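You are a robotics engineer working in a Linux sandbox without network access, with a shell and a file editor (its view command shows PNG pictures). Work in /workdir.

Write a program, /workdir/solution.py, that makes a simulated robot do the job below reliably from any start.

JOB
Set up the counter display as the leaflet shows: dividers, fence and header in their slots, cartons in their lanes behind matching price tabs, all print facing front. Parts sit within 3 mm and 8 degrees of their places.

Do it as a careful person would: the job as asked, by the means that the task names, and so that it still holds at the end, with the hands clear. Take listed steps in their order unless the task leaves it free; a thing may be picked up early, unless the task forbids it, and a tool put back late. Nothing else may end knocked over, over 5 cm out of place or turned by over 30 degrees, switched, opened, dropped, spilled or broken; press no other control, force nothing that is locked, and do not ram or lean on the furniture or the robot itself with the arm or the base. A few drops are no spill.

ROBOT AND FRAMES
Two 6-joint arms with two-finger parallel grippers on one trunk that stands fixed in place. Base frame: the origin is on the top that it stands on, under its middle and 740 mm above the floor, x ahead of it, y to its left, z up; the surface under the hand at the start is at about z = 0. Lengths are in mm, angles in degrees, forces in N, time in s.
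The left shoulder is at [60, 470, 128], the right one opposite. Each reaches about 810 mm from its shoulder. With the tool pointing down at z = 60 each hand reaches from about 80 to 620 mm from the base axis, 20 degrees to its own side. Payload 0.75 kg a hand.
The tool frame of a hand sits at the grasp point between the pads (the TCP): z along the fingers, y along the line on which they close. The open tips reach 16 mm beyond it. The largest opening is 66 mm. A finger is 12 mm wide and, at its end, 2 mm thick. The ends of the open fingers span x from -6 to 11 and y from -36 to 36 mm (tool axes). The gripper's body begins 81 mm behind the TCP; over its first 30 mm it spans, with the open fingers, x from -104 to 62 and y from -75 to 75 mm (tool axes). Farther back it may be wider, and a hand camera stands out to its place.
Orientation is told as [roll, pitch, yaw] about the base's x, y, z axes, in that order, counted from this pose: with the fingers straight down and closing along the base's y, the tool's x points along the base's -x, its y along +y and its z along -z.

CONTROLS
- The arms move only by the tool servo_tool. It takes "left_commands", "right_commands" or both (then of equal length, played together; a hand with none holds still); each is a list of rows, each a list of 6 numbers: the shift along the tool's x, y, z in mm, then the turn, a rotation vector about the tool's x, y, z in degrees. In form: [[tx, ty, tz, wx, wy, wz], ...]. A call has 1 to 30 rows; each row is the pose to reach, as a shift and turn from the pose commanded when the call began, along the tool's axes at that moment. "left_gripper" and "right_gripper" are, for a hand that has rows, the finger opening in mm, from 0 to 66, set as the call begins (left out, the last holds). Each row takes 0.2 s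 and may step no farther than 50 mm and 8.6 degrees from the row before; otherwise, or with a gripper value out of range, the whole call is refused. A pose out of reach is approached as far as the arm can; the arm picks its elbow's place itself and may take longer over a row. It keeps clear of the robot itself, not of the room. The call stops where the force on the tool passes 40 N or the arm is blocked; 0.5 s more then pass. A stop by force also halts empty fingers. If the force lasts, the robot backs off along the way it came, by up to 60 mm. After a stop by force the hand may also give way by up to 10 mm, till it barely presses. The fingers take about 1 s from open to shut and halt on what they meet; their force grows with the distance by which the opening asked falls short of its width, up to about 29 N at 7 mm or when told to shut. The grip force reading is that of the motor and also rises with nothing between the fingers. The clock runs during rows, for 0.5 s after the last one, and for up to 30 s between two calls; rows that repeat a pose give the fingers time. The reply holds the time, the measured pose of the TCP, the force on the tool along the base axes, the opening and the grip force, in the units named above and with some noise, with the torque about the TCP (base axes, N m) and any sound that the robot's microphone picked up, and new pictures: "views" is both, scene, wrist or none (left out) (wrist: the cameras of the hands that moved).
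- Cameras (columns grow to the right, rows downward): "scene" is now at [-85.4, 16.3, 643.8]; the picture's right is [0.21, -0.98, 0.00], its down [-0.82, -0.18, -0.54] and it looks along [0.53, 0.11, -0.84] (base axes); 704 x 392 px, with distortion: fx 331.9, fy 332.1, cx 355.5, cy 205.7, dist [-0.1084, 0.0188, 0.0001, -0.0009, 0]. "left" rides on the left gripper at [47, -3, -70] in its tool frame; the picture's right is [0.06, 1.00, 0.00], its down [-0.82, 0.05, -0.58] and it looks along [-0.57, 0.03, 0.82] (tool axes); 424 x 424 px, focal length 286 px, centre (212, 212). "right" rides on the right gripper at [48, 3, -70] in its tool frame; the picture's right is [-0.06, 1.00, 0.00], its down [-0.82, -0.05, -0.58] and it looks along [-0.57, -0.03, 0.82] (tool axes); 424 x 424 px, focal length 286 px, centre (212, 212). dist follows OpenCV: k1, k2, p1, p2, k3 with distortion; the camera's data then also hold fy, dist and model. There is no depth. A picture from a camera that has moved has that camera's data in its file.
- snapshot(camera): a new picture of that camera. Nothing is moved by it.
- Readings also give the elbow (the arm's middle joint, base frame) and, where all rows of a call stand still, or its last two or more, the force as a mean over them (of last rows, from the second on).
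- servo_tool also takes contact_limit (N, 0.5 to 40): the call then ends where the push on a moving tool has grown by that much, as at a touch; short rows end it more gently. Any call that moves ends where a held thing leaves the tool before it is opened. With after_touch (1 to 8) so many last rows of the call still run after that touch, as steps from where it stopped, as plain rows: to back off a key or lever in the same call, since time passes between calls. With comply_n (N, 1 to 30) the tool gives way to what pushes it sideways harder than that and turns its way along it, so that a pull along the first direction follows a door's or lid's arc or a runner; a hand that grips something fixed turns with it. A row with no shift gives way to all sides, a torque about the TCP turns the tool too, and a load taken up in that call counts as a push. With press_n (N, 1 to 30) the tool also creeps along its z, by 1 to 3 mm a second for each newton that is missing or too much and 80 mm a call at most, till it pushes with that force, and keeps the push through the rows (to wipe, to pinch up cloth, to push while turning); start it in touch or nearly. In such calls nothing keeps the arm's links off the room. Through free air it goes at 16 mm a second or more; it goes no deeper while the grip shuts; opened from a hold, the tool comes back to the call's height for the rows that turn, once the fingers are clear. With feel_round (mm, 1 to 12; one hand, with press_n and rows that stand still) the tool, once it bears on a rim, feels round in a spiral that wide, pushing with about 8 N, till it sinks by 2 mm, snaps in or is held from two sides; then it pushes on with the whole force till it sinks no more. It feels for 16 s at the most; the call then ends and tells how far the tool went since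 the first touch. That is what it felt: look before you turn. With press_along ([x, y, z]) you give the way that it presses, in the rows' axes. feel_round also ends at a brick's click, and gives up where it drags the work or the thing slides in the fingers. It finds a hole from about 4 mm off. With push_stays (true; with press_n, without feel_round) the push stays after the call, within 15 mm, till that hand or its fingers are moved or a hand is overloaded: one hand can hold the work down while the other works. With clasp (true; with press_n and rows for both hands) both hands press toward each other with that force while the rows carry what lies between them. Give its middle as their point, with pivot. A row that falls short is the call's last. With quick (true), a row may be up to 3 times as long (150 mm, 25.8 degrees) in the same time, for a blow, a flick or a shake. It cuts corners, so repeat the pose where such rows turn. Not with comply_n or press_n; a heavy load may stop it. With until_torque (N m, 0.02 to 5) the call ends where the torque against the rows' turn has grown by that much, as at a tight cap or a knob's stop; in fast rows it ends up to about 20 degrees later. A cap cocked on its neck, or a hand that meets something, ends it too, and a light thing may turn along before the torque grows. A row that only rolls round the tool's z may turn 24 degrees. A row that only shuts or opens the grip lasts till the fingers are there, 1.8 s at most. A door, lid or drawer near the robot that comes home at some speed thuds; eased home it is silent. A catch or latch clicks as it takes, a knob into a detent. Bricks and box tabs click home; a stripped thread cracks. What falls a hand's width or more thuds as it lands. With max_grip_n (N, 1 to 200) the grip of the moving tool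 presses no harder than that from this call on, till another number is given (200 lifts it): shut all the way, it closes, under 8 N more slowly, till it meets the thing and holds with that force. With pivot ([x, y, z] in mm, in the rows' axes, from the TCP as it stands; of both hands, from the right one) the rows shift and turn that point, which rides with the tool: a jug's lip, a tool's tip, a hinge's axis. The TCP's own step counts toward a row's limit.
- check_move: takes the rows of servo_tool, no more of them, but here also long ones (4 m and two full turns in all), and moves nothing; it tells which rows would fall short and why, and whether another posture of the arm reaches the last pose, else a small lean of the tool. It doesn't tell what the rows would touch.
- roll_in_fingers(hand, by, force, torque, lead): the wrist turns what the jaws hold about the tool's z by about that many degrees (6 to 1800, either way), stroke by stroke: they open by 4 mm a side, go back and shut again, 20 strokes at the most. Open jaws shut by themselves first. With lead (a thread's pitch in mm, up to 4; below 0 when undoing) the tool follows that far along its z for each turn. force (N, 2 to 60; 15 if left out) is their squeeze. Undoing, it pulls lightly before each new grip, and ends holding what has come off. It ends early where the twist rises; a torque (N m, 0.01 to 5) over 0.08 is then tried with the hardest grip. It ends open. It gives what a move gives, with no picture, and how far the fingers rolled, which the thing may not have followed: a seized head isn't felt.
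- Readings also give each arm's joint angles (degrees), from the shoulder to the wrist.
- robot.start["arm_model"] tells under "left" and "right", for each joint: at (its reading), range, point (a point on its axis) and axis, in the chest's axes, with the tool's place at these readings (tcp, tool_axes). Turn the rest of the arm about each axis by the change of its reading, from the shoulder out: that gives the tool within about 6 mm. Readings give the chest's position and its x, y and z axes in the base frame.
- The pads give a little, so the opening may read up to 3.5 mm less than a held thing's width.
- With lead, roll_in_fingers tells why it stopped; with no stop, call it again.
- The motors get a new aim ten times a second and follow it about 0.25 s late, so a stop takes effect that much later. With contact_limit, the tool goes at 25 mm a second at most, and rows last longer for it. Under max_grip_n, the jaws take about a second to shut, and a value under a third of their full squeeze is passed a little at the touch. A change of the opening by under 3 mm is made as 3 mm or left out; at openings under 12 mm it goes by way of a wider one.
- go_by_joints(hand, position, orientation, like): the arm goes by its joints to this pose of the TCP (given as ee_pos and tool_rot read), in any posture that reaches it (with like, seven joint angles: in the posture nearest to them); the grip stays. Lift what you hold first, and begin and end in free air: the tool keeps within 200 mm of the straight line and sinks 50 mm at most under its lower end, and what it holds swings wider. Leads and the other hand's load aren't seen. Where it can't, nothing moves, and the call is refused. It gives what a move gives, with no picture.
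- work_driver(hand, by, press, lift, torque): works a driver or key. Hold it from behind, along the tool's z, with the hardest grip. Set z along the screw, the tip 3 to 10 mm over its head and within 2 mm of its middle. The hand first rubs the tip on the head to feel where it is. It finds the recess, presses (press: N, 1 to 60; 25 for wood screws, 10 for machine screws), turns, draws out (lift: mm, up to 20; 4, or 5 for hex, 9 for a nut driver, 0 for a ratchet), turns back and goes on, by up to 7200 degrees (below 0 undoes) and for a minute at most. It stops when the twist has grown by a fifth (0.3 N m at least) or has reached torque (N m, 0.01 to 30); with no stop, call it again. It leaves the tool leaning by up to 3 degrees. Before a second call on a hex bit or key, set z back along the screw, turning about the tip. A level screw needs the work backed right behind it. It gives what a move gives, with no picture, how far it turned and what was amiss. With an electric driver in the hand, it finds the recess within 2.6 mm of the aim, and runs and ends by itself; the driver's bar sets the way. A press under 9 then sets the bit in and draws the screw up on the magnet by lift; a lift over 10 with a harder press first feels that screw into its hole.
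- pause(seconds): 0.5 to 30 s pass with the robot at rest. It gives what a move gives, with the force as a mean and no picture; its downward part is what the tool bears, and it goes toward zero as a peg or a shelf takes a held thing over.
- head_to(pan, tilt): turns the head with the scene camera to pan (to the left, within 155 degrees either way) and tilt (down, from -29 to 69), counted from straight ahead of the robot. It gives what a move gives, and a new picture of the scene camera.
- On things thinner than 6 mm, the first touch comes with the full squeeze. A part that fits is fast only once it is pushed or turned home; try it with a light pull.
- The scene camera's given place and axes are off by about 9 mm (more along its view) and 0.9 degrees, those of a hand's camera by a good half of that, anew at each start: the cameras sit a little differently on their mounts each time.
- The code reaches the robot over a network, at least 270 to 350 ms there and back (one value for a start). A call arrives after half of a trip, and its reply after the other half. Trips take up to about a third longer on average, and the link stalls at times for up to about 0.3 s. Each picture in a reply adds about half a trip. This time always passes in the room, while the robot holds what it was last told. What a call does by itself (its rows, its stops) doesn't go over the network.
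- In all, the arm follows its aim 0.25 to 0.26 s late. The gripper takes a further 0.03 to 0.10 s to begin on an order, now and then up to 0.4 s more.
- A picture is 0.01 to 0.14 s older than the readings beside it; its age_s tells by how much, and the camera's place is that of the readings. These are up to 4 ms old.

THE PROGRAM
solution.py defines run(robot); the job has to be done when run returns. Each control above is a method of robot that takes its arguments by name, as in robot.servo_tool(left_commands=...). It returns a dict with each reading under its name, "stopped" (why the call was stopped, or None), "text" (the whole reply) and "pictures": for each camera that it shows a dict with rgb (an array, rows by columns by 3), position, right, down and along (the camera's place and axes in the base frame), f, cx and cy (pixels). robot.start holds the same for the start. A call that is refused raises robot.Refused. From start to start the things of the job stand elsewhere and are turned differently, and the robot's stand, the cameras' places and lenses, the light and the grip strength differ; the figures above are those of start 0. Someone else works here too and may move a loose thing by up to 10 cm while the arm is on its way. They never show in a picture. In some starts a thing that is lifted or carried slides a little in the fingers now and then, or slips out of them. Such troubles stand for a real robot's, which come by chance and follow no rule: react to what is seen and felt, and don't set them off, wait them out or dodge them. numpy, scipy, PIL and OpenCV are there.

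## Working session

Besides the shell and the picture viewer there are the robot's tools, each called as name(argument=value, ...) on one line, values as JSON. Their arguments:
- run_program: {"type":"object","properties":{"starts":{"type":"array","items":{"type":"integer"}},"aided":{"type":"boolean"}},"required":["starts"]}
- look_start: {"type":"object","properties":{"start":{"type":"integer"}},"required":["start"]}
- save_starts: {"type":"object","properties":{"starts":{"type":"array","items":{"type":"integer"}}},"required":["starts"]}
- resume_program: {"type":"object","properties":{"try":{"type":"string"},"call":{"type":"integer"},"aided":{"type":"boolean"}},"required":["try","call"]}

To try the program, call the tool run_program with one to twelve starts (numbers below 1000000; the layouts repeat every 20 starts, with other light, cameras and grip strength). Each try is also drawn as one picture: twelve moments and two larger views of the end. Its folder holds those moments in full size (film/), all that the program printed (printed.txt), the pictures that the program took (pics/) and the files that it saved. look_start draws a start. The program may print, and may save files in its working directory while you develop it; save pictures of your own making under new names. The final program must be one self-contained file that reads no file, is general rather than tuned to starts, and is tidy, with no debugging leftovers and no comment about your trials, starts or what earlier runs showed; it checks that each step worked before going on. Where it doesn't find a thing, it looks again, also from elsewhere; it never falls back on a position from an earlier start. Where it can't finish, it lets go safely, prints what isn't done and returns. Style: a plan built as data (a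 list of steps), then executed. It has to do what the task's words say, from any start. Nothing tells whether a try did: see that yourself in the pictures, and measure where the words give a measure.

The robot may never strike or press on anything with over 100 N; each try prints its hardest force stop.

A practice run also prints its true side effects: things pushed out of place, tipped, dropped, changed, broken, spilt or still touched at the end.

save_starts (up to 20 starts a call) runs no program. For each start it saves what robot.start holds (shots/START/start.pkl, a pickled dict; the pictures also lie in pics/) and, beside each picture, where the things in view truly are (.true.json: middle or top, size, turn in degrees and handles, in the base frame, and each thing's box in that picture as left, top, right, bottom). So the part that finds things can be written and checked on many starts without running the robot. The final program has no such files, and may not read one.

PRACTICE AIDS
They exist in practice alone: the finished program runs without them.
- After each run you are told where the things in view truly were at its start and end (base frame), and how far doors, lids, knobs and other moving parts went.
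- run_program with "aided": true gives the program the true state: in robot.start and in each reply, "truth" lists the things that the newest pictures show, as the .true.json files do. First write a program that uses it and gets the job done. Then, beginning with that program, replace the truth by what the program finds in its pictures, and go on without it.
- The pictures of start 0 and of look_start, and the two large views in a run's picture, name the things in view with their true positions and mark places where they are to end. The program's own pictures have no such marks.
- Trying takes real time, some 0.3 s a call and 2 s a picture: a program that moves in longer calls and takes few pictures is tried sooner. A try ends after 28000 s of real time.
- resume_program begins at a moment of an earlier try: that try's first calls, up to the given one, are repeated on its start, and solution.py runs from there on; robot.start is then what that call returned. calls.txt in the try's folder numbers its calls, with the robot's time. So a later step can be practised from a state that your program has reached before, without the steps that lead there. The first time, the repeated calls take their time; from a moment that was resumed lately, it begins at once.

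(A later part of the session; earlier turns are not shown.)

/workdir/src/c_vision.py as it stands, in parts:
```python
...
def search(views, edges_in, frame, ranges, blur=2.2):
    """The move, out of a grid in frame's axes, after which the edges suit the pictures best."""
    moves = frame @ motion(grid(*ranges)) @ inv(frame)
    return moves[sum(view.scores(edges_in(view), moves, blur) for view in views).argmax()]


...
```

View /workdir/runs/015_start143/film.png

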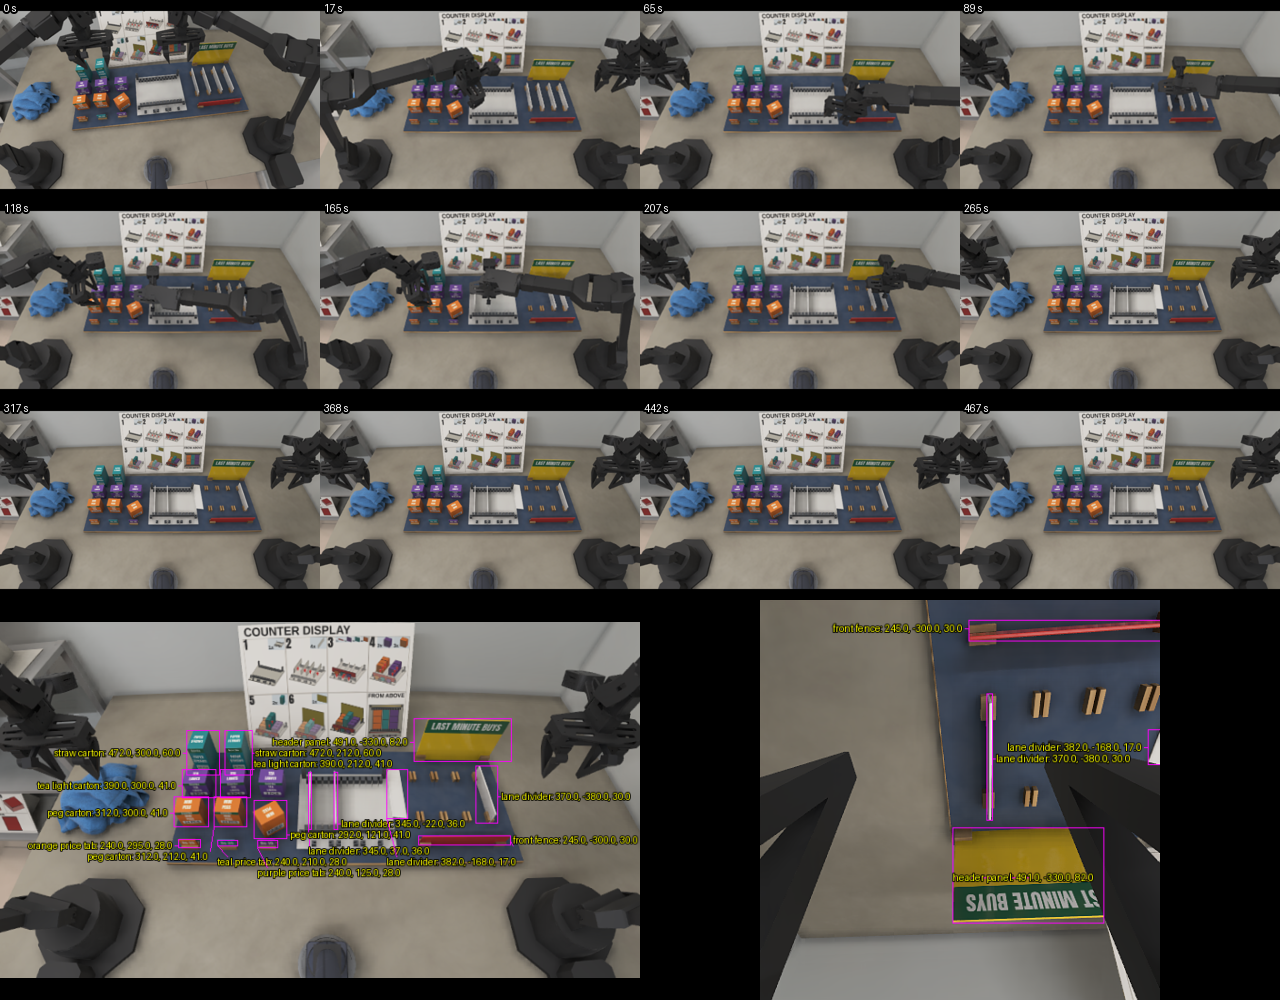

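```bash
cd /workdir/dev; for r in 13.112 14.100 14.132 15.144 15.145 15.149; do echo "== $r"; a=${r%.*}; s=${r#*.}; grep -B7 -A1 "left the tool" /workdir/runs/$(printf %03d $a)_start$s/trace.txt | sed 's/  */ /g; s/\[ /[/g; s/ \]/]/g; s/\(\.[0-9]\)[0-9]\([] ]\)/\1\2/g' | cut -c1-140 | grep -v settle; done; grep -h "left the tool" /workdir/runs/015_start143/trace.txt | cut -c1-700
```

```text
== 13.112
[356 787s] print side 1.0
[356 787s] LEG tea light carton ('left', array([170., 0., 29.]), 42, 'yaw -0 tilt -0') cpu 66
[358 790s] #182 body look_at tea light carton 0.8 80 moved [0.2 0.0 0.0 0.0 -0.0 0.0] at [45.3 257.0 23.3 0.0 -0.2 3.0]
[360 792s] #183 body pick tea light carton 0.9 125 moved [0.2 -0.1 -0.0 0. 0.0 -0.0] at [45.5 256.9 23.2 0.0 -0.2 3.0]
[363 800s] gap left (0, 6) 53.0 6.8
[364 803s] glide left [0.0 -0.2 -2.4 0.1 0.2 -0.0] F [-0.2 -0.3 -2.6]
[365 806s] REPLY {'stopped': 'stopped in row 5 (left hand): the held thing left the tool; the commanded pose is now the measured one', 'stop
[365 806s] SETBACK the left arm stopped: stopped in row 5 (left hand): the held thing left the tool; the commanded pose is now the measured 
== 14.100
[342 723s] LEG tea light carton ('left', 'final', 25, 'yaw 180 tilt 30') cpu 62
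[345 734s] #196 body locate tea light carton 1.0 102 moved [-0.0 0.0 -0.9 -0.0 -0.1 0.0] at [44.9 168.4 22.5 0.0 -0.2 -1.9]
[347 736s] #197 body locate tea light carton 1.0 122 moved [0.3 0.1 -0.4 0. 0.0 0.0] at [45.2 168.6 22.1 0.0 -0.2 -1.9]
[350 744s] gap left (0, 6) 53.1 6.3
[351 744s] #198 body locate tea light carton P0.9 moved [-0.3 -0.5 1.2 -0. 0. 0.1] at [45.5 168.6 22.1 -0.1 -0.4 -1.6]
[352 747s] glide left [-0.0 1.7 -1.3 -0.1 -0.2 0.3] F [-0.2 0. -2.7]
[353 752s] REPLY {'stopped': 'stopped in row 12 (left hand): the held thing left the tool; the commanded pose is now the measured one', 'sto
[353 752s] SETBACK the tea light carton slipped out of the fingers
== 14.132
[406 860s] print side 1.0
[406 860s] LEG tea light carton ('left', array([160., 0., 29.]), 40, 'yaw -0 tilt -0') cpu 74
[408 862s] #257 body locate tea light carton 0.9 93 moved [0.2 0.0 -0.0 -0. -0.1 -0.0] at [44.7 169.6 22.6 -0.0 0. -1.8]
[410 864s] #258 body locate tea light carton 0.9 123 moved [-0.0 0.1 -0.1 0.0 -0.0 -0.1] at [44.6 169.7 22.4 -0.0 -0. -1.9]
[413 872s] gap left (0, 6) 53.4 4.9
[414 872s] #259 body locate tea light carton P0.9 moved [0.7 -0.2 0.6 0. -0.0 -0.0] at [45.3 170.4 22.0 0.1 -0.0 -2.1]
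[415 875s] REPLY {'stopped': 'stopped in row 8 (left hand): the held thing left the tool; the commanded pose is now the measured one', 'stop
[415 875s] SETBACK the tea light carton slipped out of the fingers
== 15.144
[277 600s] LEG tea light carton ('left', array([170., 0., 29.]), 40, 'yaw -0 tilt -0') cpu 48
[279 603s] #152 body locate tea light carton 0.9 74 moved [0.1 -0.1 -0.0 -0.0 0.0 0.0] at [49.3 180.3 23.2 -0.0 0.0 -43.5]
[281 606s] #153 body locate tea light carton 0.9 117 moved [-0.5 0.0 -0.2 0.0 -0.0 0.0] at [49.7 179.9 23.0 -0.0 0.1 -43.4]
[284 614s] gap left (0, 6) 53.2 6.1
[285 614s] #154 body locate tea light carton P0.9 moved [-0.8 -0.1 1.3 -0. 0.0 0.0] at [49.9 179.8 22.4 0. 0.1 -43.5]
[286 617s] glide left [-0.5 0.2 -3.9 0.1 0.2 -0.3] F [0.5 -0.3 -2.7]
[287 621s] REPLY {'stopped': 'stopped in row 9 (left hand): the held thing left the tool; the commanded pose is now the measured one', 'stop
[287 621s] SETBACK the tea light carton slipped out of the fingers
--
[306 675s] LEG tea light carton ('left', array([170., 0., 29.]), 40, 'yaw -0 tilt -0') cpu 52
[309 687s] #158 body locate tea light carton 0.9 62 moved [-0. -0.2 -0.0 -0.0 -0.0 -0.9] at [42.9 179.0 23.3 0.0 0. -43.4]
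[311 690s] #159 body locate tea light carton 0.9 118 moved [-0.6 -0.1 -0.3 -0. -0.1 0.0] at [43.5 178.7 23.0 0.0 0.1 -43.4]
[314 697s] gap left (0, 6) 53.2 5.7
[315 697s] #160 body locate tea light carton P0.9 moved [-0.3 -0.0 0.7 -0. 0.0 0.0] at [43.4 178.3 22.4 -0.0 0.2 -43.3]
[316 700s] glide left [0.4 -0.6 -2.9 -0.1 0.1 0.0] F [0.2 -1.2 -2.8]
[317 704s] REPLY {'stopped': 'stopped in row 7 (left hand): the held thing left the tool; the commanded pose is now the measured one', 'stop
[317 704s] SETBACK the tea light carton slipped out of the fingers
== 15.145
[369 841s] LEG tea light carton ('left', array([170., 0., 29.]), 42, 'yaw -0 tilt -0') cpu 68
[371 844s] #179 body locate tea light carton 0.8 78 moved [0.2 -0.5 0.0 -0.0 0.0 0.0] at [45.0 345.3 23.4 -0. -0.2 0.9]
[373 846s] #180 body locate tea light carton 0.9 119 moved [-0.1 0.2 -0.1 0.0 -0.0 -0.0] at [45.2 345.0 23.2 -0.0 -0.2 0.9]
[378 856s] gap left (0, 6) 53.2 5.4
[379 856s] #181 body locate tea light carton P0.9 moved [1.3 -0.1 -0.4 -0. 0.0 0.1] at [45.3 345.0 23.0 -0.1 -0.1 1.0]
[380 859s] glide left [0.4 -0.0 -2.1 -0.0 0.0 0.0] F [1.1 0.6 -3.]
[381 860s] REPLY {'stopped': 'stopped in row 1 (left hand): the held thing left the tool; the commanded pose is now the measured one', 'stop
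[381 860s] SETBACK the tea light carton slipped out of the fingers
== 15.149
[289 637s] print side 1.0
[289 637s] LEG tea light carton ('left', 'final', 27, 'yaw -180 tilt 38') cpu 52
[292 648s] #161 body locate tea light carton 1.0 104 moved [-0.1 0.3 -0.4 -0.0 -0.0 0.1] at [45.1 168.9 23.0 0.0 0.0 -1.9]
[294 650s] #162 body locate tea light carton 1.0 143 moved [-0.2 0.0 0.0 -0.0 0.0 0.0] at [45.3 168.9 23.1 0.0 -0.0 -1.9]
[298 658s] gap left (0, 6) 53.1 4.5
[299 658s] #163 body locate tea light carton P0.9 moved [-0.4 0.7 -1.2 -0.0 0. 0.0] at [44.8 168.0 22.9 -0.0 0.0 -2.1]
[300 662s] REPLY {'stopped': 'stopped in row 8 (left hand): the held thing left the tool; the commanded pose is now the measured one', 'stop
[300 662s] SETBACK the tea light carton slipped out of the fingers
--
[320 723s] LEG tea light carton ('left', 'final', 24, 'yaw -180 tilt 38') cpu 56
[322 729s] #166 body locate tea light carton 1.0 84 moved [-0.7 0.3 -0.4 -0.0 -0.0 -0.6] at [44.7 167.1 22.9 0.0 0.0 -1.7]
[324 731s] #167 body locate tea light carton 1.0 141 moved [-0.0 0.1 0.1 -0.0 0.0 -0.0] at [44.8 166.9 23.1 0.0 -0.0 -1.7]
[327 739s] gap left (0, 6) 53.4 5.2
[328 739s] #168 body locate tea light carton P0.9 moved [-0.3 0.5 0.3 -0. 0. 0.2] at [44.7 166.5 22.7 0.0 -0.3 -1.7]
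[329 742s] glide left [0.6 0.4 -0.3 -0.2 -0.0 0.2] F [0.8 -1.1 -2.9]
[330 746s] REPLY {'stopped': 'stopped in row 12 (left hand): the held thing left the tool; the commanded pose is now the measured one', 'sto
[330 746s] SETBACK the tea light carton slipped out of the fingers
[93 219s] REPLY {'stopped': 'stopped in row 11 (right hand): the held thing left the tool; the commanded pose is now the measured one', 'stopped in row 11 (right hand)': 'the held thing left the tool; the commanded pose is now the measured one'}
```

```bash
cd /workdir/dev; ./tr 15.140 170 | awk '/\[212 459s\]/{f=1} f' | grep -v "cam sight\|tray_in" | head -40
```

```text
[212 459s] settle right [0.2 0.3 -0.5 -0.0 -0.1 0.0]
[213 466s] feel right [0.5 -1.0 -3.3 -0.5 0.2 0.0] F [-1.1 -1.2 -0.9]
[215 466s] #134 body measure fence 0.6 186 moved [1.6 -0.1 -0.2 -0.0 -6.9 0.0] at [-80.4 1. 28.8 6.2 0.0 -0.1]
[216 472s] feel right [-0.8 1.2 -1.3 0.0 -0.0 0.1] F [-2.1 -8.1 -1.1]
[218 472s] #138 body measure fence 0.6 184 moved [0.6 -0.0 -0.3 -0.0 -4.6 0.1] at [-80.6 1.6 30.4 4.5 -0.3 -0.0]
[218 472s] SETBACK a place is out of the right arm's reach
[223 490s] SETBACK a place is out of the right arm's reach
[224 490s] SETBACK a place is out of the right arm's reach
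[225 490s] SETBACK a place is out of the right arm's reach
[226 490s] SETBACK a place is out of the right arm's reach
[227 490s] SETBACK a place is out of the right arm's reach
[228 490s] SETBACK a place is out of the right arm's reach
[229 490s] SETBACK a place is out of the right arm's reach
[230 490s] SETBACK a place is out of the right arm's reach
[231 490s] SETBACK a place is out of the right arm's reach
[232 490s] SETBACK a place is out of the right arm's reach
[233 490s] SETBACK a place is out of the right arm's reach
[234 490s] SETBACK a place is out of the right arm's reach
[235 490s] SETBACK a place is out of the right arm's reach
[236 490s] SETBACK a place is out of the right arm's reach
[237 490s] SETBACK a place is out of the right arm's reach
[240 526s] glide right [0.0 1.1 1.0 0.4 -0.0 0.1] F [0.3 -0.7 4.7]
[242 530s] glide right [-1.2 -0.6 1.4 -0.2 -0.2 -0.1] F [0.8 -0.5 -2.9]
```

```bash
cd /workdir/dev; cat > slides.py <<'EOF'
import re, sys, glob, numpy as np
for d in sorted(sum((glob.glob('/workdir/runs/%03d_start*' % int(a)) for a in sys.argv[1:]), [])):
    out=[]; first=False
    for l in open(d+'/trace.txt'):
        m=re.search(r'gap \w+ \(0, (\d+)\) (\S+) (\S+)',l)
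        if m: first=True; force=float(m.group(3))
        if 'left the tool' in l and 'REPLY' in l: out.append('OUT(%.1f)'%force); first=False
        m=re.search(r'body measure (.*?) (P?\d\.\d\d).*moved \[(.*?)\]',l)
        if m and first:
            v=np.array(m.group(3).split(),float); first=False
            out.append('%s:%.1f/%.1f'%(m.group(1)[:4].replace('tea ','LIGH'),v[2],v[4]))
    print(d[-12:],' '.join(out))
EOF
python slides.py 14 15
```

```text
014_start100 divi:-1.6/-0.5 divi:-1.3/0.3 divi:0.8/0.4 divi:-1.8/-0.3 fenc:2.4/-0.3 purp:0.1/0.9 teal:1.5/1.4 oran:0.4/1.2 OUT(6.3)
014_start103 divi:0.6/0.3 divi:-1.3/0.2 divi:-1.8/0.2 divi:-1.2/0.4 fenc:-0.6/-0.3 peg :0.0/0.0 purp:-2.2/-0.5 teal:1.8/-0.0 oran:0.8/-0.6 LIGH:-0.0/0.0 LIGH:0.0/-0.0 LIGH:-0.0/-0.0 LIGH:0.0/-0.0 LIGH:10.0/0.2 LIGH:0.0/-0.0 peg :4.8/2.8 peg :-0.0/-0.0 peg :-0.0/0.1 stra:0.0/0.1
014_start105 divi:-0.4/-0.7 divi:0.9/0.2 divi:-1.7/0.0 divi:-2.7/-0.2 fenc:1.2/-0.2 purp:-2.3/-0.3 teal:0.7/-0.4 oran:0.5/1.0 LIGH:0.0/0.0 LIGH:0.0/-0.1 LIGH:0.0/0.0 LIGH:-0.0/-0.0 LIGH:0.0/0.0 LIGH:0.0/-0.1 peg :0.1/-0.2 peg :-0.0/-0.0 peg :0.0/0.0 stra:0.0/0.1 stra:-0.0/0.0 stra:0.0/0.0 stra:-0.0/0.2 stra:0.1/0.9 stra:-0.0/-0.0 stra:0.0/0.1 stra:-0.0/0.1 stra:-0.1/0.5 stra:0.1/1.0 stra:-0.0/0.0 stra:0.1/-0.1 stra:-0.0/0.1 stra:0.0/-0.1
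014_start121 divi:-1.8/1.7 divi:-2.3/-0.6 divi:-2.5/-0.3 divi:-4.2/-0.2 fenc:-0.5/0.2 purp:-0.6/0.8 teal:1.3/-0.0 oran:-0.9/-0.4 LIGH:-0.0/-0.1 LIGH:0.0/-0.0 LIGH:0.0/-0.0 LIGH:-0.0/0.0 LIGH:-0.0/-0.0 LIGH:0.0/-0.1 peg :-0.0/0.1 peg :0.0/-0.0 peg :0.0/0.1 stra:-0.1/0.2 stra:-0.0/0.0 stra:0.0/0.1 stra:0.1/1.4
014_start132 divi:-0.7/0.3 divi:1.9/-0.1 divi:1.2/0.3 divi:-1.3/0.3 fenc:1.6/-1.0 purp:0.1/0.4 teal:-1.4/-0.2 oran:0.9/0.4 OUT(4.9) LIGH:3.9/0.7 LIGH:-0.0/-0.0 LIGH:3.5/-0.5 LIGH:-0.0/0.0 LIGH:-0.0/0.0 LIGH:-0.0/-0.0 peg :0.1/0.3 peg :0.1/0.4 peg :0.8/-2.5 stra:-0.0/0.0 stra:3.3/-0.1 stra:0.0/0.0 stra:8.0/-0.3 head:7.3/0.5
014_start133 divi:-1.2/-0.5 divi:-0.7/-0.3 divi:-1.6/0.3 divi:-1.9/0.6 fenc:0.1/-0.4 purp:-0.2/0.3 teal:0.3/1.2 oran:-0.4/0.2 LIGH:0.0/0.2 LIGH:13.1/-0.1 LIGH:0.0/0.0 peg :0.0/0.0 peg :0.0/0.0 peg :0.0/-0.1 stra:-0.0/-0.0 stra:0.0/0.0 head:4.8/0.3
015_start140 divi:-1.4/-0.0 divi:-0.5/-0.4 divi:-1.4/0.1 divi:-1.9/-0.1 fenc:-1.5/-0.6
015_start141 divi:-0.1/0.3 divi:-1.8/-0.1 divi:-0.3/0.2 divi:-0.8/0.7 fenc:-1.9/-0.4 purp:-1.4/-1.0 teal:0.5/1.5 oran:-0.7/0.6 LIGH:0.0/0.0 LIGH:-0.0/-0.1 LIGH:0.0/0.1 LIGH:-0.0/-0.0 LIGH:0.0/-0.0 LIGH:0.0/-0.0 peg :-0.0/-0.1 peg :-0.0/0.1 peg :0.0/0.1 stra:0.0/0.0 stra:-0.0/-0.0 head:-4.2/0.0
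015_start142 divi:0.5/0.1 divi:-2.1/0.7 divi:1.6/-0.2 divi:-3.4/0.1 fenc:-0.8/0.1 purp:-0.1/-0.3 teal:3.1/1.6 oran:-0.3/0.8 LIGH:-0.0/-0.0 LIGH:-0.0/-0.0 LIGH:6.0/-0.1 LIGH:-0.0/0.0 LIGH:-0.0/-0.2 LIGH:0.0/0.0 peg :0.0/-0.1 peg :0.0/-0.0 peg :-0.0/-0.1 stra:0.0/0.1 stra:0.0/0.3 head:-1.2/0.0
015_start143 divi:-0.9/0.2 divi:-2.9/0.2 OUT(23.9)
015_start144 divi:0.4/0.2 divi:-0.9/1.0 divi:-1.7/0.0 divi:-2.1/-0.3 fenc:0.5/-0.1 purp:-1.7/-0.0 teal:0.8/-0.3 oran:0.3/1.5 OUT(6.1) OUT(5.7) LIGH:-0.0/-0.2 LIGH:0.0/-0.0 LIGH:0.0/0.0 LIGH:-0.0/-0.0 LIGH:0.0/0.0 LIGH:0.0/-0.0 peg :5.6/0.3 peg :0.0/-0.0 peg :0.0/0.1 stra:-0.0/-0.0 stra:-0.0/-0.1
015_start145 divi:-1.1/0.0 divi:0.6/0.1 divi:-1.9/-0.0 divi:-2.1/0.5 fenc:-0.6/0.1 purp:-0.4/0.6 teal:1.9/-0.1 oran:-0.9/0.5 LIGH:-0.0/0.1 LIGH:-0.0/-0.1 LIGH:-0.0/-0.0 LIGH:0.0/-0.0 OUT(5.4) LIGH:-0.0/0.0 LIGH:-0.0/-0.1 peg :2.5/1.8 peg :-0.0/-0.1 peg :0.0/0.0 stra:0.0/0.0 stra:-0.0/0.0 stra:-0.0/0.1 stra:0.0/0.4 stra:-0.0/0.1 stra:0.0/-0.0 head:-0.9/-0.0
015_start146 divi:0.1/-0.8 divi:0.1/-0.3 divi:0.9/-0.2 divi:-1.7/0.1 fenc:-0.5/-0.2 purp:0.4/-1.1 teal:1.7/-0.4 oran:-1.2/0.8 LIGH:0.0/-0.0 LIGH:0.0/-0.0 LIGH:-0.0/-0.1 LIGH:0.0/-0.0 LIGH:-0.0/-0.0 LIGH:0.0/-0.0 peg :0.0/-0.0 peg :0.0/-0.1 peg :0.0/0.0 stra:0.0/0.0 stra:-0.0/0.4 head:-1.9/0.1
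015_start147 divi:-0.1/0.2 divi:-0.9/-0.4 divi:-1.5/-0.2 divi:-1.4/0.4 fenc:0.3/-0.6 purp:-2.2/0.1 teal:1.9/-0.6 oran:1.1/-0.2 LIGH:-0.0/0.0 LIGH:0.0/-0.0 LIGH:-0.0/-0.0 LIGH:0.0/-0.0 LIGH:-0.0/-0.2 LIGH:0.0/-0.0 peg :0.0/0.0 peg :-0.0/-0.0 peg :0.0/0.0 stra:0.0/0.0 stra:0.1/0.3 head:1.0/0.1
015_start148 divi:-1.6/-0.1 divi:-1.5/-0.6 divi:-0.7/-0.3 divi:-1.7/-0.5 fenc:-1.1/-0.2 purp:-1.5/-1.1 teal:0.3/1.6 oran:-1.0/2.2 LIGH:0.0/0.1 LIGH:0.0/-0.1 LIGH:-0.0/0.0 LIGH:0.0/-0.0 LIGH:-0.0/-0.1 LIGH:-0.0/-0.0 peg :-0.0/-0.1 peg :-0.0/-0.1 peg :0.0/-0.0 stra:0.0/0.1 stra:-0.0/0.0 stra:-0.0/0.0 stra:0.0/1.3 head:-0.3/0.1 head:0.3/-0.1 head:-2.7/0.5 head:-2.4/0.6
015_start149 divi:-1.4/-0.3 divi:-2.4/0.2 divi:-1.5/-0.2 divi:-2.2/0.4 fenc:-0.7/-0.5 purp:-0.8/0.8 teal:1.3/2.4 oran:-1.9/-0.7 OUT(4.5) OUT(5.2)
015_start150 divi:-0.5/0.7 divi:-1.5/0.3 divi:-1.2/0.2 divi:-0.3/0.3 fenc:0.0/-0.2 purp:-1.3/-0.1 teal:0.5/-0.0 oran:0.6/3.0 LIGH:-0.0/0.0 LIGH:0.0/-0.0 LIGH:-0.0/-0.0 LIGH:0.1/0.2
015_start152 divi:-1.4/0.1 divi:-2.0/-0.3 divi:-0.8/0.5 divi:-1.1/0.1 fenc:-0.9/-0.2 purp:-1.8/0.2 teal:0.6/0.3 oran:-0.5/0.2 LIGH:-0.0/0.0 LIGH:0.0/-0.1 LIGH:-0.0/-0.0 LIGH:-0.1/-0.1 LIGH:-0.0/-0.1 LIGH:0.0/-0.0 peg :0.0/0.1 peg :0.1/0.3 peg :-0.0/0.1 stra:-0.0/0.0 stra:0.0/-0.0 stra:-0.0/0.1 stra:-0.0/-0.0 head:-0.6/0.6
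```

```bash
cd /workdir/dev; ./tr 15.149 210 | awk '/\[300 662s\]/{f=1} f' | grep -v "cam sight\|tray_in\|REPLY" | head -24; echo; ./tr 15.150 210 | awk '/PLACED 7/{f=1} f' | grep -v "cam sight\|tray_in\|REPLY" | head -64
```

```text
[300 662s] SETBACK the tea light carton slipped out of the fingers
[320 723s] #165 fallen tea light carton 0.9 6 [337.9 167.2 41.7] [[1.0, -0.02, 0.0], [0.02, 1.0, -0.0], [-0.01, 0.01, 1.0]]
[320 723s] faces [[1.0, -0.02, 0.0], [0.02, 1.0, -0.0], [-0.01, 0.01, 1.0]]
[320 723s] LEG tea light carton ('left', 'final', 24, 'yaw -180 tilt 38') cpu 56
[322 729s] #166 body locate tea light carton 1.0 84 moved [-0.7 0.3 -0.4 -0.0 -0.0 -0.6] at [44.7 167.1 22.9 0.0 0.0 -1.7]
[324 731s] #167 body locate tea light carton 1.0 141 moved [-0.0 0.1 0.1 -0.0 0.0 -0.0] at [44.8 166.9 23.1 0.0 -0.0 -1.7]
[326 736s] settle left [-0.2 0.6 -0.5 -0.2 0.0 -0.0]
[328 739s] #168 body locate tea light carton P0.9 moved [-0.3 0.5 0.3 -0. 0. 0.2] at [44.7 166.5 22.7 0.0 -0.3 -1.7]
[329 742s] glide left [0.6 0.4 -0.3 -0.2 -0.0 0.2] F [0.8 -1.1 -2.9]
[330 746s] SETBACK the tea light carton slipped out of the fingers
[350 809s] #170 fallen tea light carton 0.9 6 [331.2 51.4 65.7] [[0.99, 0.03, 0.1], [0.13, -0.72, -0.6], [0.08, 0.69, -0.7]]
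[350 809s] faces [[0.99, 0.03, 0.1], [-0.13, 0.72, 0.6], [-0.08, -0.69, 0.7]]
[350 809s] SETBACK no way to grip the fallen tea light carton
[355 825s] SETBACK no way to grip the fallen tea light carton
[357 830s] SETBACK no way to grip the fallen tea light carton
[358 830s] SETBACK no way to grip the fallen tea light carton
[359 830s] SETBACK no way to grip the fallen tea light carton
[360 830s] SETBACK no way to grip the fallen tea light carton
[361 830s] SETBACK no way to grip the fallen tea light carton
[362 830s] SETBACK no way to grip the fallen tea light carton
[363 830s] SETBACK no way to grip the fallen tea light carton
[364 830s] SETBACK no way to grip the fallen tea light carton
[365 830s] SETBACK no way to grip the fallen tea light carton
[366 830s] SETBACK no way to grip the fallen tea light carton

[303 639s] PLACED 7 orange tab [0.2 -0.3 -0.0 0.4 -0.3 -0.3]
[306 651s] LEG tea light carton ('left', array([170., 0., 29.]), 40, 'yaw -0 tilt -0') cpu 58
[308 657s] #186 body locate tea light carton 1.0 94 moved [-1.2 -0.6 -0.2 0.0 -0.0 -1.4] at [45.0 169.5 23.1 -0.0 0.0 -1.9]
[308 657s] print side 1.0
[308 657s] LEG tea light carton ('left', array([170., 0., 29.]), 40, 'yaw -0 tilt -0') cpu 59
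[310 660s] #187 body locate tea light carton 1.0 96 moved [-0.0 0.0 -0.2 0. 0. -0.0] at [45.0 169.5 22.9 -0.0 0.0 -1.9]
[312 662s] #188 body locate tea light carton 0.9 130 moved [-0.4 -0.1 -0.1 0.0 -0.0 0.0] at [45.5 169.6 22.8 -0.0 0.0 -1.9]
[316 668s] settle left [0.0 -0.8 -0.4 -0.1 -0.0 -0.0]
[318 672s] #189 body locate tea light carton P0.9 moved [0.1 0.2 -1.5 0. 0.0 0.0] at [45.8 168.5 22.8 -0.2 -0.0 -1.9]
[319 674s] glide left [-1.1 0.3 -3.7 0.1 0.2 0.0] F [0.2 -0.8 -2.7]
[321 679s] #191 body measure tea light carton P1.0 moved [0.0 0. -0.0 -0.0 0.0 0.] at [-172.9 42.6 36.9 -0.1 -0.2 -0.2]
[323 684s] glide left [0.9 0.4 1.4 0.4 -0.1 -0.0] F [-1.1 0.1 3.2]
[325 688s] glide left [0.5 0.7 -4.0 0.6 -0.2 -0.0] F [-0.7 -1.2 -1.1]
[327 692s] LEG tea light carton ('right', 'final', 10, 'yaw -0 tilt -0') cpu 61
[329 699s] #193 body locate tea light carton P-0.9 moved [4.7 1.7 -0.5 -0.0 -0.2 0.1] at [-175.9 41.0 10.8 0.4 0.0 0.1]
[329 699s] FORGET tea light carton [171.0 0.7 28.9] lose
[329 699s] SETBACK the tea light carton is not where it was
[332 707s] #195 body add tea light carton 0.4 17 moved [-0.7 -0.9 0. -0. 0. 2.3] at [-229.4 116.1 11.4 -0. 0. 2.4]
[340 735s] #196 fallen tea light carton 0.9 3 [111.3 76.2 30.0] [[1.0, 0.04, 0.0], [-0.04, 1.0, 0.0], [-0.01, -0.03, 1.0]]
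[340 735s] faces [[1.0, 0.04, 0.0], [-0.04, 1.0, 0.0], [-0.01, -0.03, 1.0]]
[340 735s] LEG tea light carton ('left', array([170., -20., 29.]), 40, 'yaw -0 tilt -0') cpu 65
[343 748s] #197 body locate tea light carton 0.8 65 moved [-1.8 -0.3 0.1 -0.0 0.0 -2.5] at [45.9 257.8 23.5 0.0 -0.0 2.9]
[343 748s] print side 1.0
[343 748s] LEG tea light carton ('left', array([170., -20., 29.]), 40, 'yaw -0 tilt -0') cpu 67
[345 750s] #198 body locate tea light carton 0.8 65 moved [0.1 0.1 -0.0 -0.0 0.0 0.1] at [45.7 257.6 23.5 0.0 -0.1 3.0]
[347 752s] #199 body locate tea light carton 0.9 130 moved [-0.3 0.1 -0.1 -0.0 -0.0 -0.0] at [46.1 257.5 23.3 0.0 -0.0 3.0]
[349 757s] settle left [0.7 0.0 0.9 -0.2 -0.2 0.0]
[351 760s] #200 body locate tea light carton P0.9 moved [0.0 -0.2 0.6 -0. 0.0 -0.0] at [46.2 258.4 22.7 -0.2 0.2 3.2]
[352 763s] glide left [0.2 0.4 -1.9 0.0 0.3 -0.1] F [0.9 -0.5 -3.6]
[354 768s] #202 body measure tea light carton P1.0 moved [-0. -0. 0. -0.0 -0.0 0.0] at [-170.6 22.5 34.4 0.5 -0.4 -0.1]
[356 772s] glide left [2.0 0.3 0.8 0.2 -0.4 -0.1] F [1.1 -0.1 8.6]
[358 776s] glide left [0.2 1.0 -5.0 0.6 -0.2 0.0] F [-0.4 -0.2 -2.3]
[360 781s] LEG tea light carton ('right', 'final', 10, 'yaw -0 tilt -0') cpu 69
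[362 788s] #204 body locate tea light carton P0.7 moved [0.7 0.0 0.8 0.3 -0.7 0.0] at [-170.7 22.3 11.5 -0.1 0.3 -0.0]
[364 790s] #205 body locate tea light carton P0.9 moved [0.4 0.1 0.2 0.0 -0.2 0.] at [-171.1 22.2 11.7 -0.2 0.5 -0.]
[366 794s] settle right [-0.4 0.4 0.1 -0.0 -0.2 -0.0]
[368 797s] #206 body locate tea light carton P0.9 moved [0.7 0.0 0.4 -0. 0.0 -0.0] at [-171.0 22.1 11.2 -0.3 0.5 -0.0]
[369 800s] glide right [0.3 -0.8 -3.5 -0.4 0.1 0.1] F [0.2 0.6 -1.9]
[372 804s] #208 body measure tea light carton P1.0 moved [0.0 -0. -0.0 0.0 -0.0 -0.] at [34.5 -51.0 73.1 0.2 0.3 -0.1]
[374 807s] settle right [0.0 -0.1 0.1 -0.0 -0.0 0.1]
[375 814s] feel right [-0.7 -0.6 -3.0 -0.3 0.4 0.0] F [-0.2 0.5 -0.2]
[376 814s] #210 body measure tea light carton P1.0 moved [0.0 -0. -0. 0.0 0.0 0.0] at [34. -53.3 56.1 -0.3 0.4 -0.0]
[378 818s] settle right [-0.0 -0.0 -0.4 0. 0.1 -0.0]
[379 819s] glide right [0.1 -0.1 1.8 0. 0.1 -0.0] F [0. 1.5 1.5]
[381 823s] glide right [0.1 -0.0 -1.0 -0.0 -0.0 0.0] F [-0.1 1.2 -2.1]
[382 823s] #212 body check tea light carton P0.9 moved [-0.4 0.6 0.0 0. 0.1 0.5] at [40.7 -51.8 29.0 0. 0.1 0.5]
[382 823s] PLACED 8 tea light carton [-0.4 0.6 0.0 0. 0.1 0.5]
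[384 828s] LEG tea light carton ('right', 'final', 19, 'yaw -0 tilt -0') cpu 72
[386 836s] #214 body locate tea light carton 0.4 66 moved [-8.4 0.8 0.0 0.0 -0.7 1.2] at [-222.5 117.6 11.4 -0.0 0.7 3.4]
[388 838s] #215 body locate tea light carton 0.4 94 moved [0.0 -0.0 -0.3 0.0 -0.1 -0.0] at [-222.5 117.7 11.1 -0.1 0.8 3.4]
[391 843s] settle right [0.4 -0.2 0.2 -0.1 0.0 0.0]
[393 847s] #216 body locate tea light carton P0.9 moved [0.3 -0.0 -0.0 0. 0.0 0.2] at [-222.6 118.6 10.8 0.1 0.8 3.4]
[394 850s] glide right [-0.2 -0.7 -5.0 -0.4 0.0 -0.0] F [1. -0.2 -1.7]
[397 855s] #218 body measure tea light carton P0.9 moved [-0.0 0.0 0.0 -0.0 0.1 0.] at [-36.5 -51.4 74.8 0.9 0.2 -0.2]
[399 858s] settle right [-0.5 0.4 -0.5 0.0 0.2 0.2]
[400 865s] feel right [-0.0 -0.8 -0.6 -0.1 0.0 0.0] F [0.4 0.6 0.9]
[401 865s] #220 body measure tea light carton P0.9 moved [0.0 -0. -0.0 0.1 -0.0 -0.0] at [-35.3 -53.5 58.3 -0.2 0.0 -0.0]
[405 873s] settle right [3.2 -2.1 0.5 -0.1 -0.3 -0.7]
[406 874s] glide right [3.4 -1.9 1.0 -0. -0.2 -0.0] F [4.5 -0.5 8.2]
[408 878s] glide right [-8.3 1.7 -5.8 -0.6 0.8 0.8] F [0.1 -0.8 -1.9]
[409 878s] #222 body check tea light carton P-0.4 moved [4.7 5.5 6.2 0.2 0. -0.3] at [-36.5 -46.9 35.2 0.2 0. -0.3]
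[409 878s] SETBACK the tea light carton could not be made out in its place
[412 886s] LEG tea light carton ('right', 'final', 20, 'yaw -0 tilt -0') cpu 75
[414 891s] #224 body locate tea light carton P-0.5 moved [-4.3 11. 0.6 0.8 1.0 10.2] at [-36.8 -63.5 29.6 -0.8 -1.0 10.2]
```

View /workdir/runs/015_start149/film.png

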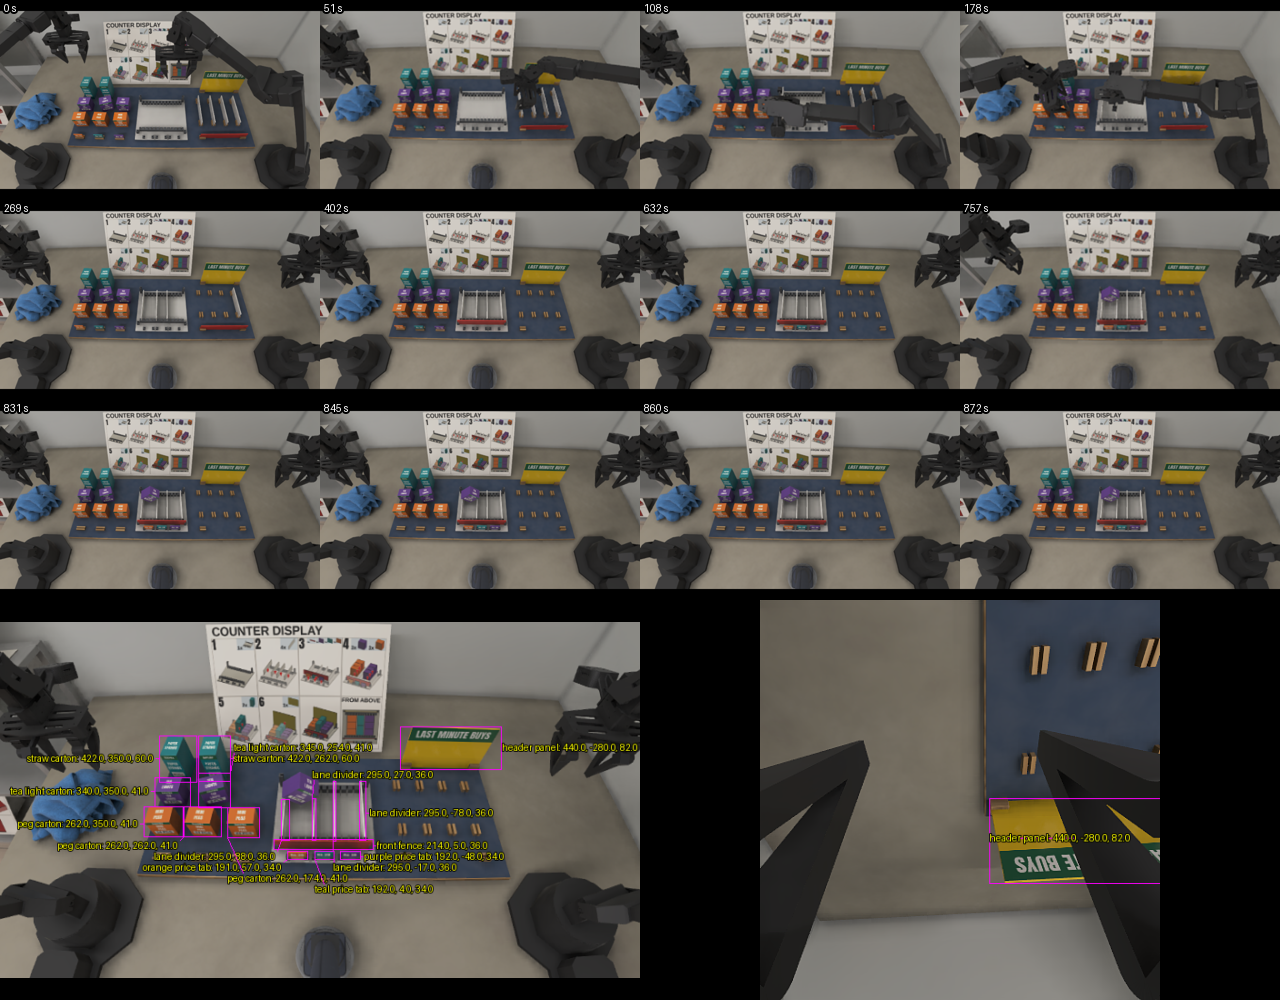

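```bash
cd /workdir/dev; cat hit.py; cat fits.py; python hit.py 15.150:196,214,215,216
```

```text
from fits import *
def drawhit(v,bodies,wanted,s=2,step=4,crop=None):
    E=v.edges(bodies,wanted,step); where,merit=v.steps(E,2)
    tot=(merit*np.exp(-0.5*(where/0.6)**2)).sum(1)
    im=cv2.resize(np.clip((v.image.clip(0)/255.)**0.75*255*np.where(v.free,1,0.6)[...,None],0,255).astype(np.uint8),None,fx=s,fy=s,interpolation=cv2.INTER_CUBIC)
    for u,t in zip(E.pixels,tot): cv2.circle(im,tuple((((u+0.5)*s-0.5)*8).round().astype(int)),9,(0,255,0) if t>0.25 else (255,0,255),-1,cv2.LINE_AA,3)
    if len(E.pixels):
        c=((E.pixels.min(0)+E.pixels.max(0))/2*s).astype(int); h=crop or 424
        c=np.clip(c,h//2,np.array(im.shape[1::-1])-h//2); im=im[c[1]-h//2:c[1]+h//2,c[0]-h//2:c[0]+h//2]
    return im,(tot>0.25).mean() if len(tot) else 0
if __name__=='__main__':
    opts=dict(a.split('=') for a in sys.argv[1:] if '=' in a); ims=[];labs=[]
    for a in [a for a in sys.argv[1:] if '=' not in a]:
        r,ks=a.split(':')
        for k in ks.split(','):
            d,views,bodies,tg=load_fit(r,int(k.rstrip('ab')))
            for v in (views[:1] if k[-1]=='a' else views[1:] if k[-1]=='b' else views):
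                im,sh=drawhit(v,bodies,tg,float(opts.get('s',2)),float(opts.get('step',4)),int(opts.get('crop',424))); ims.append(im); labs.append(f"{r} #{k} {d['tag']} {sh:.2f}")
    sheet(ims,'f',int(opts.get('c',4)),1,labs)
from lib import *
def run_dir(r): return glob.glob("/workdir/runs/%03d_start%s" % (int(str(r).split(".")[0]), (str(r).split(".") + ["*"])[1]))[0]
OLD = {(150,146,130):'table',(62,80,106):'mat',(160,122,75):'wood',(215,215,208):'white',(86,90,92):'grey',(48,48,46):'black'}
OLD = {k: COLOURS[v] for k, v in OLD.items()}
def tags(r): return [(int(m[0]), m[1], m[2]) for m in __import__('re').findall(r'#(\d+) (?:cam|body) (\w+) (.*)', open(run_dir(r) + '/trace.txt').read())]
def pics(r, side, n=99):
    out = []
    for f in sorted(glob.glob(run_dir(r) + f'/pics/*_{side}.json'))[1:n + 1]:
        p = json.load(open(f)); p['rgb'] = cv2.imread(f[:-4] + 'png')[..., ::-1]; out.append(p)
    return out
def load_fit(r, k):
    d = pickle.load(open(f'{run_dir(r)}/fits/{k:03d}.pkl', 'rb'))
    views = []
    for v in d['views']:
        V = View.__new__(View); V.pose, V.focal, V.centre = v['pose'], v['focal'], v['centre']
        V.image = cv2.imdecode(v['png'], 1).astype(np.float32); V.free = np.unpackbits(v['free'])[:V.image[..., 0].size].reshape(V.image.shape[:2]); views.append(V)
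    bodies = []
    for b in d['bodies']:
        if b['kind']: B = Part([k for k in SURVEY_ORDER if k.name == b['kind']][0], b['pose'])
        else:
            B = Body.__new__(Body); B.low, B.high, B.colours, B.pose = b['low'], b['high'], np.array([OLD.get(tuple(c), c) for c in b['colours']], float), b['pose']
        bodies.append(B)
    return d, views, bodies, [bodies[i] for i in d['target']]
def load_shop(r, n):
    seen = {}
    def build(o):
        if isinstance(o, dict) and '_class' in o:
            if id(o) not in seen:
                cls = globals()[o['_class']]; seen[id(o)] = x = cls.__new__(cls)
                x.__dict__.update({k: build(v) for k, v in o.items() if k != '_class'})
            return seen[id(o)]
        if isinstance(o, tuple) and len(o) == 2 and isinstance(o[0], str) and o[0] == 'Step': return PLAN[o[1]]
        if isinstance(o, tuple) and len(o) == 2 and isinstance(o[0], str) and o[0] == 'Kind': return [k for k in SURVEY_ORDER if k.name == o[1]][0]
        if isinstance(o, (list, tuple)): return type(o)(build(x) for x in o)
        if isinstance(o, dict): return {build(k): build(v) for k, v in o.items()}
        return o
    w = build(pickle.load(open(f'{run_dir(r)}/shop{n}.pkl', 'rb'))); w.robot = type('R', (), dict(start=shot(0)[0]))
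    return w
```

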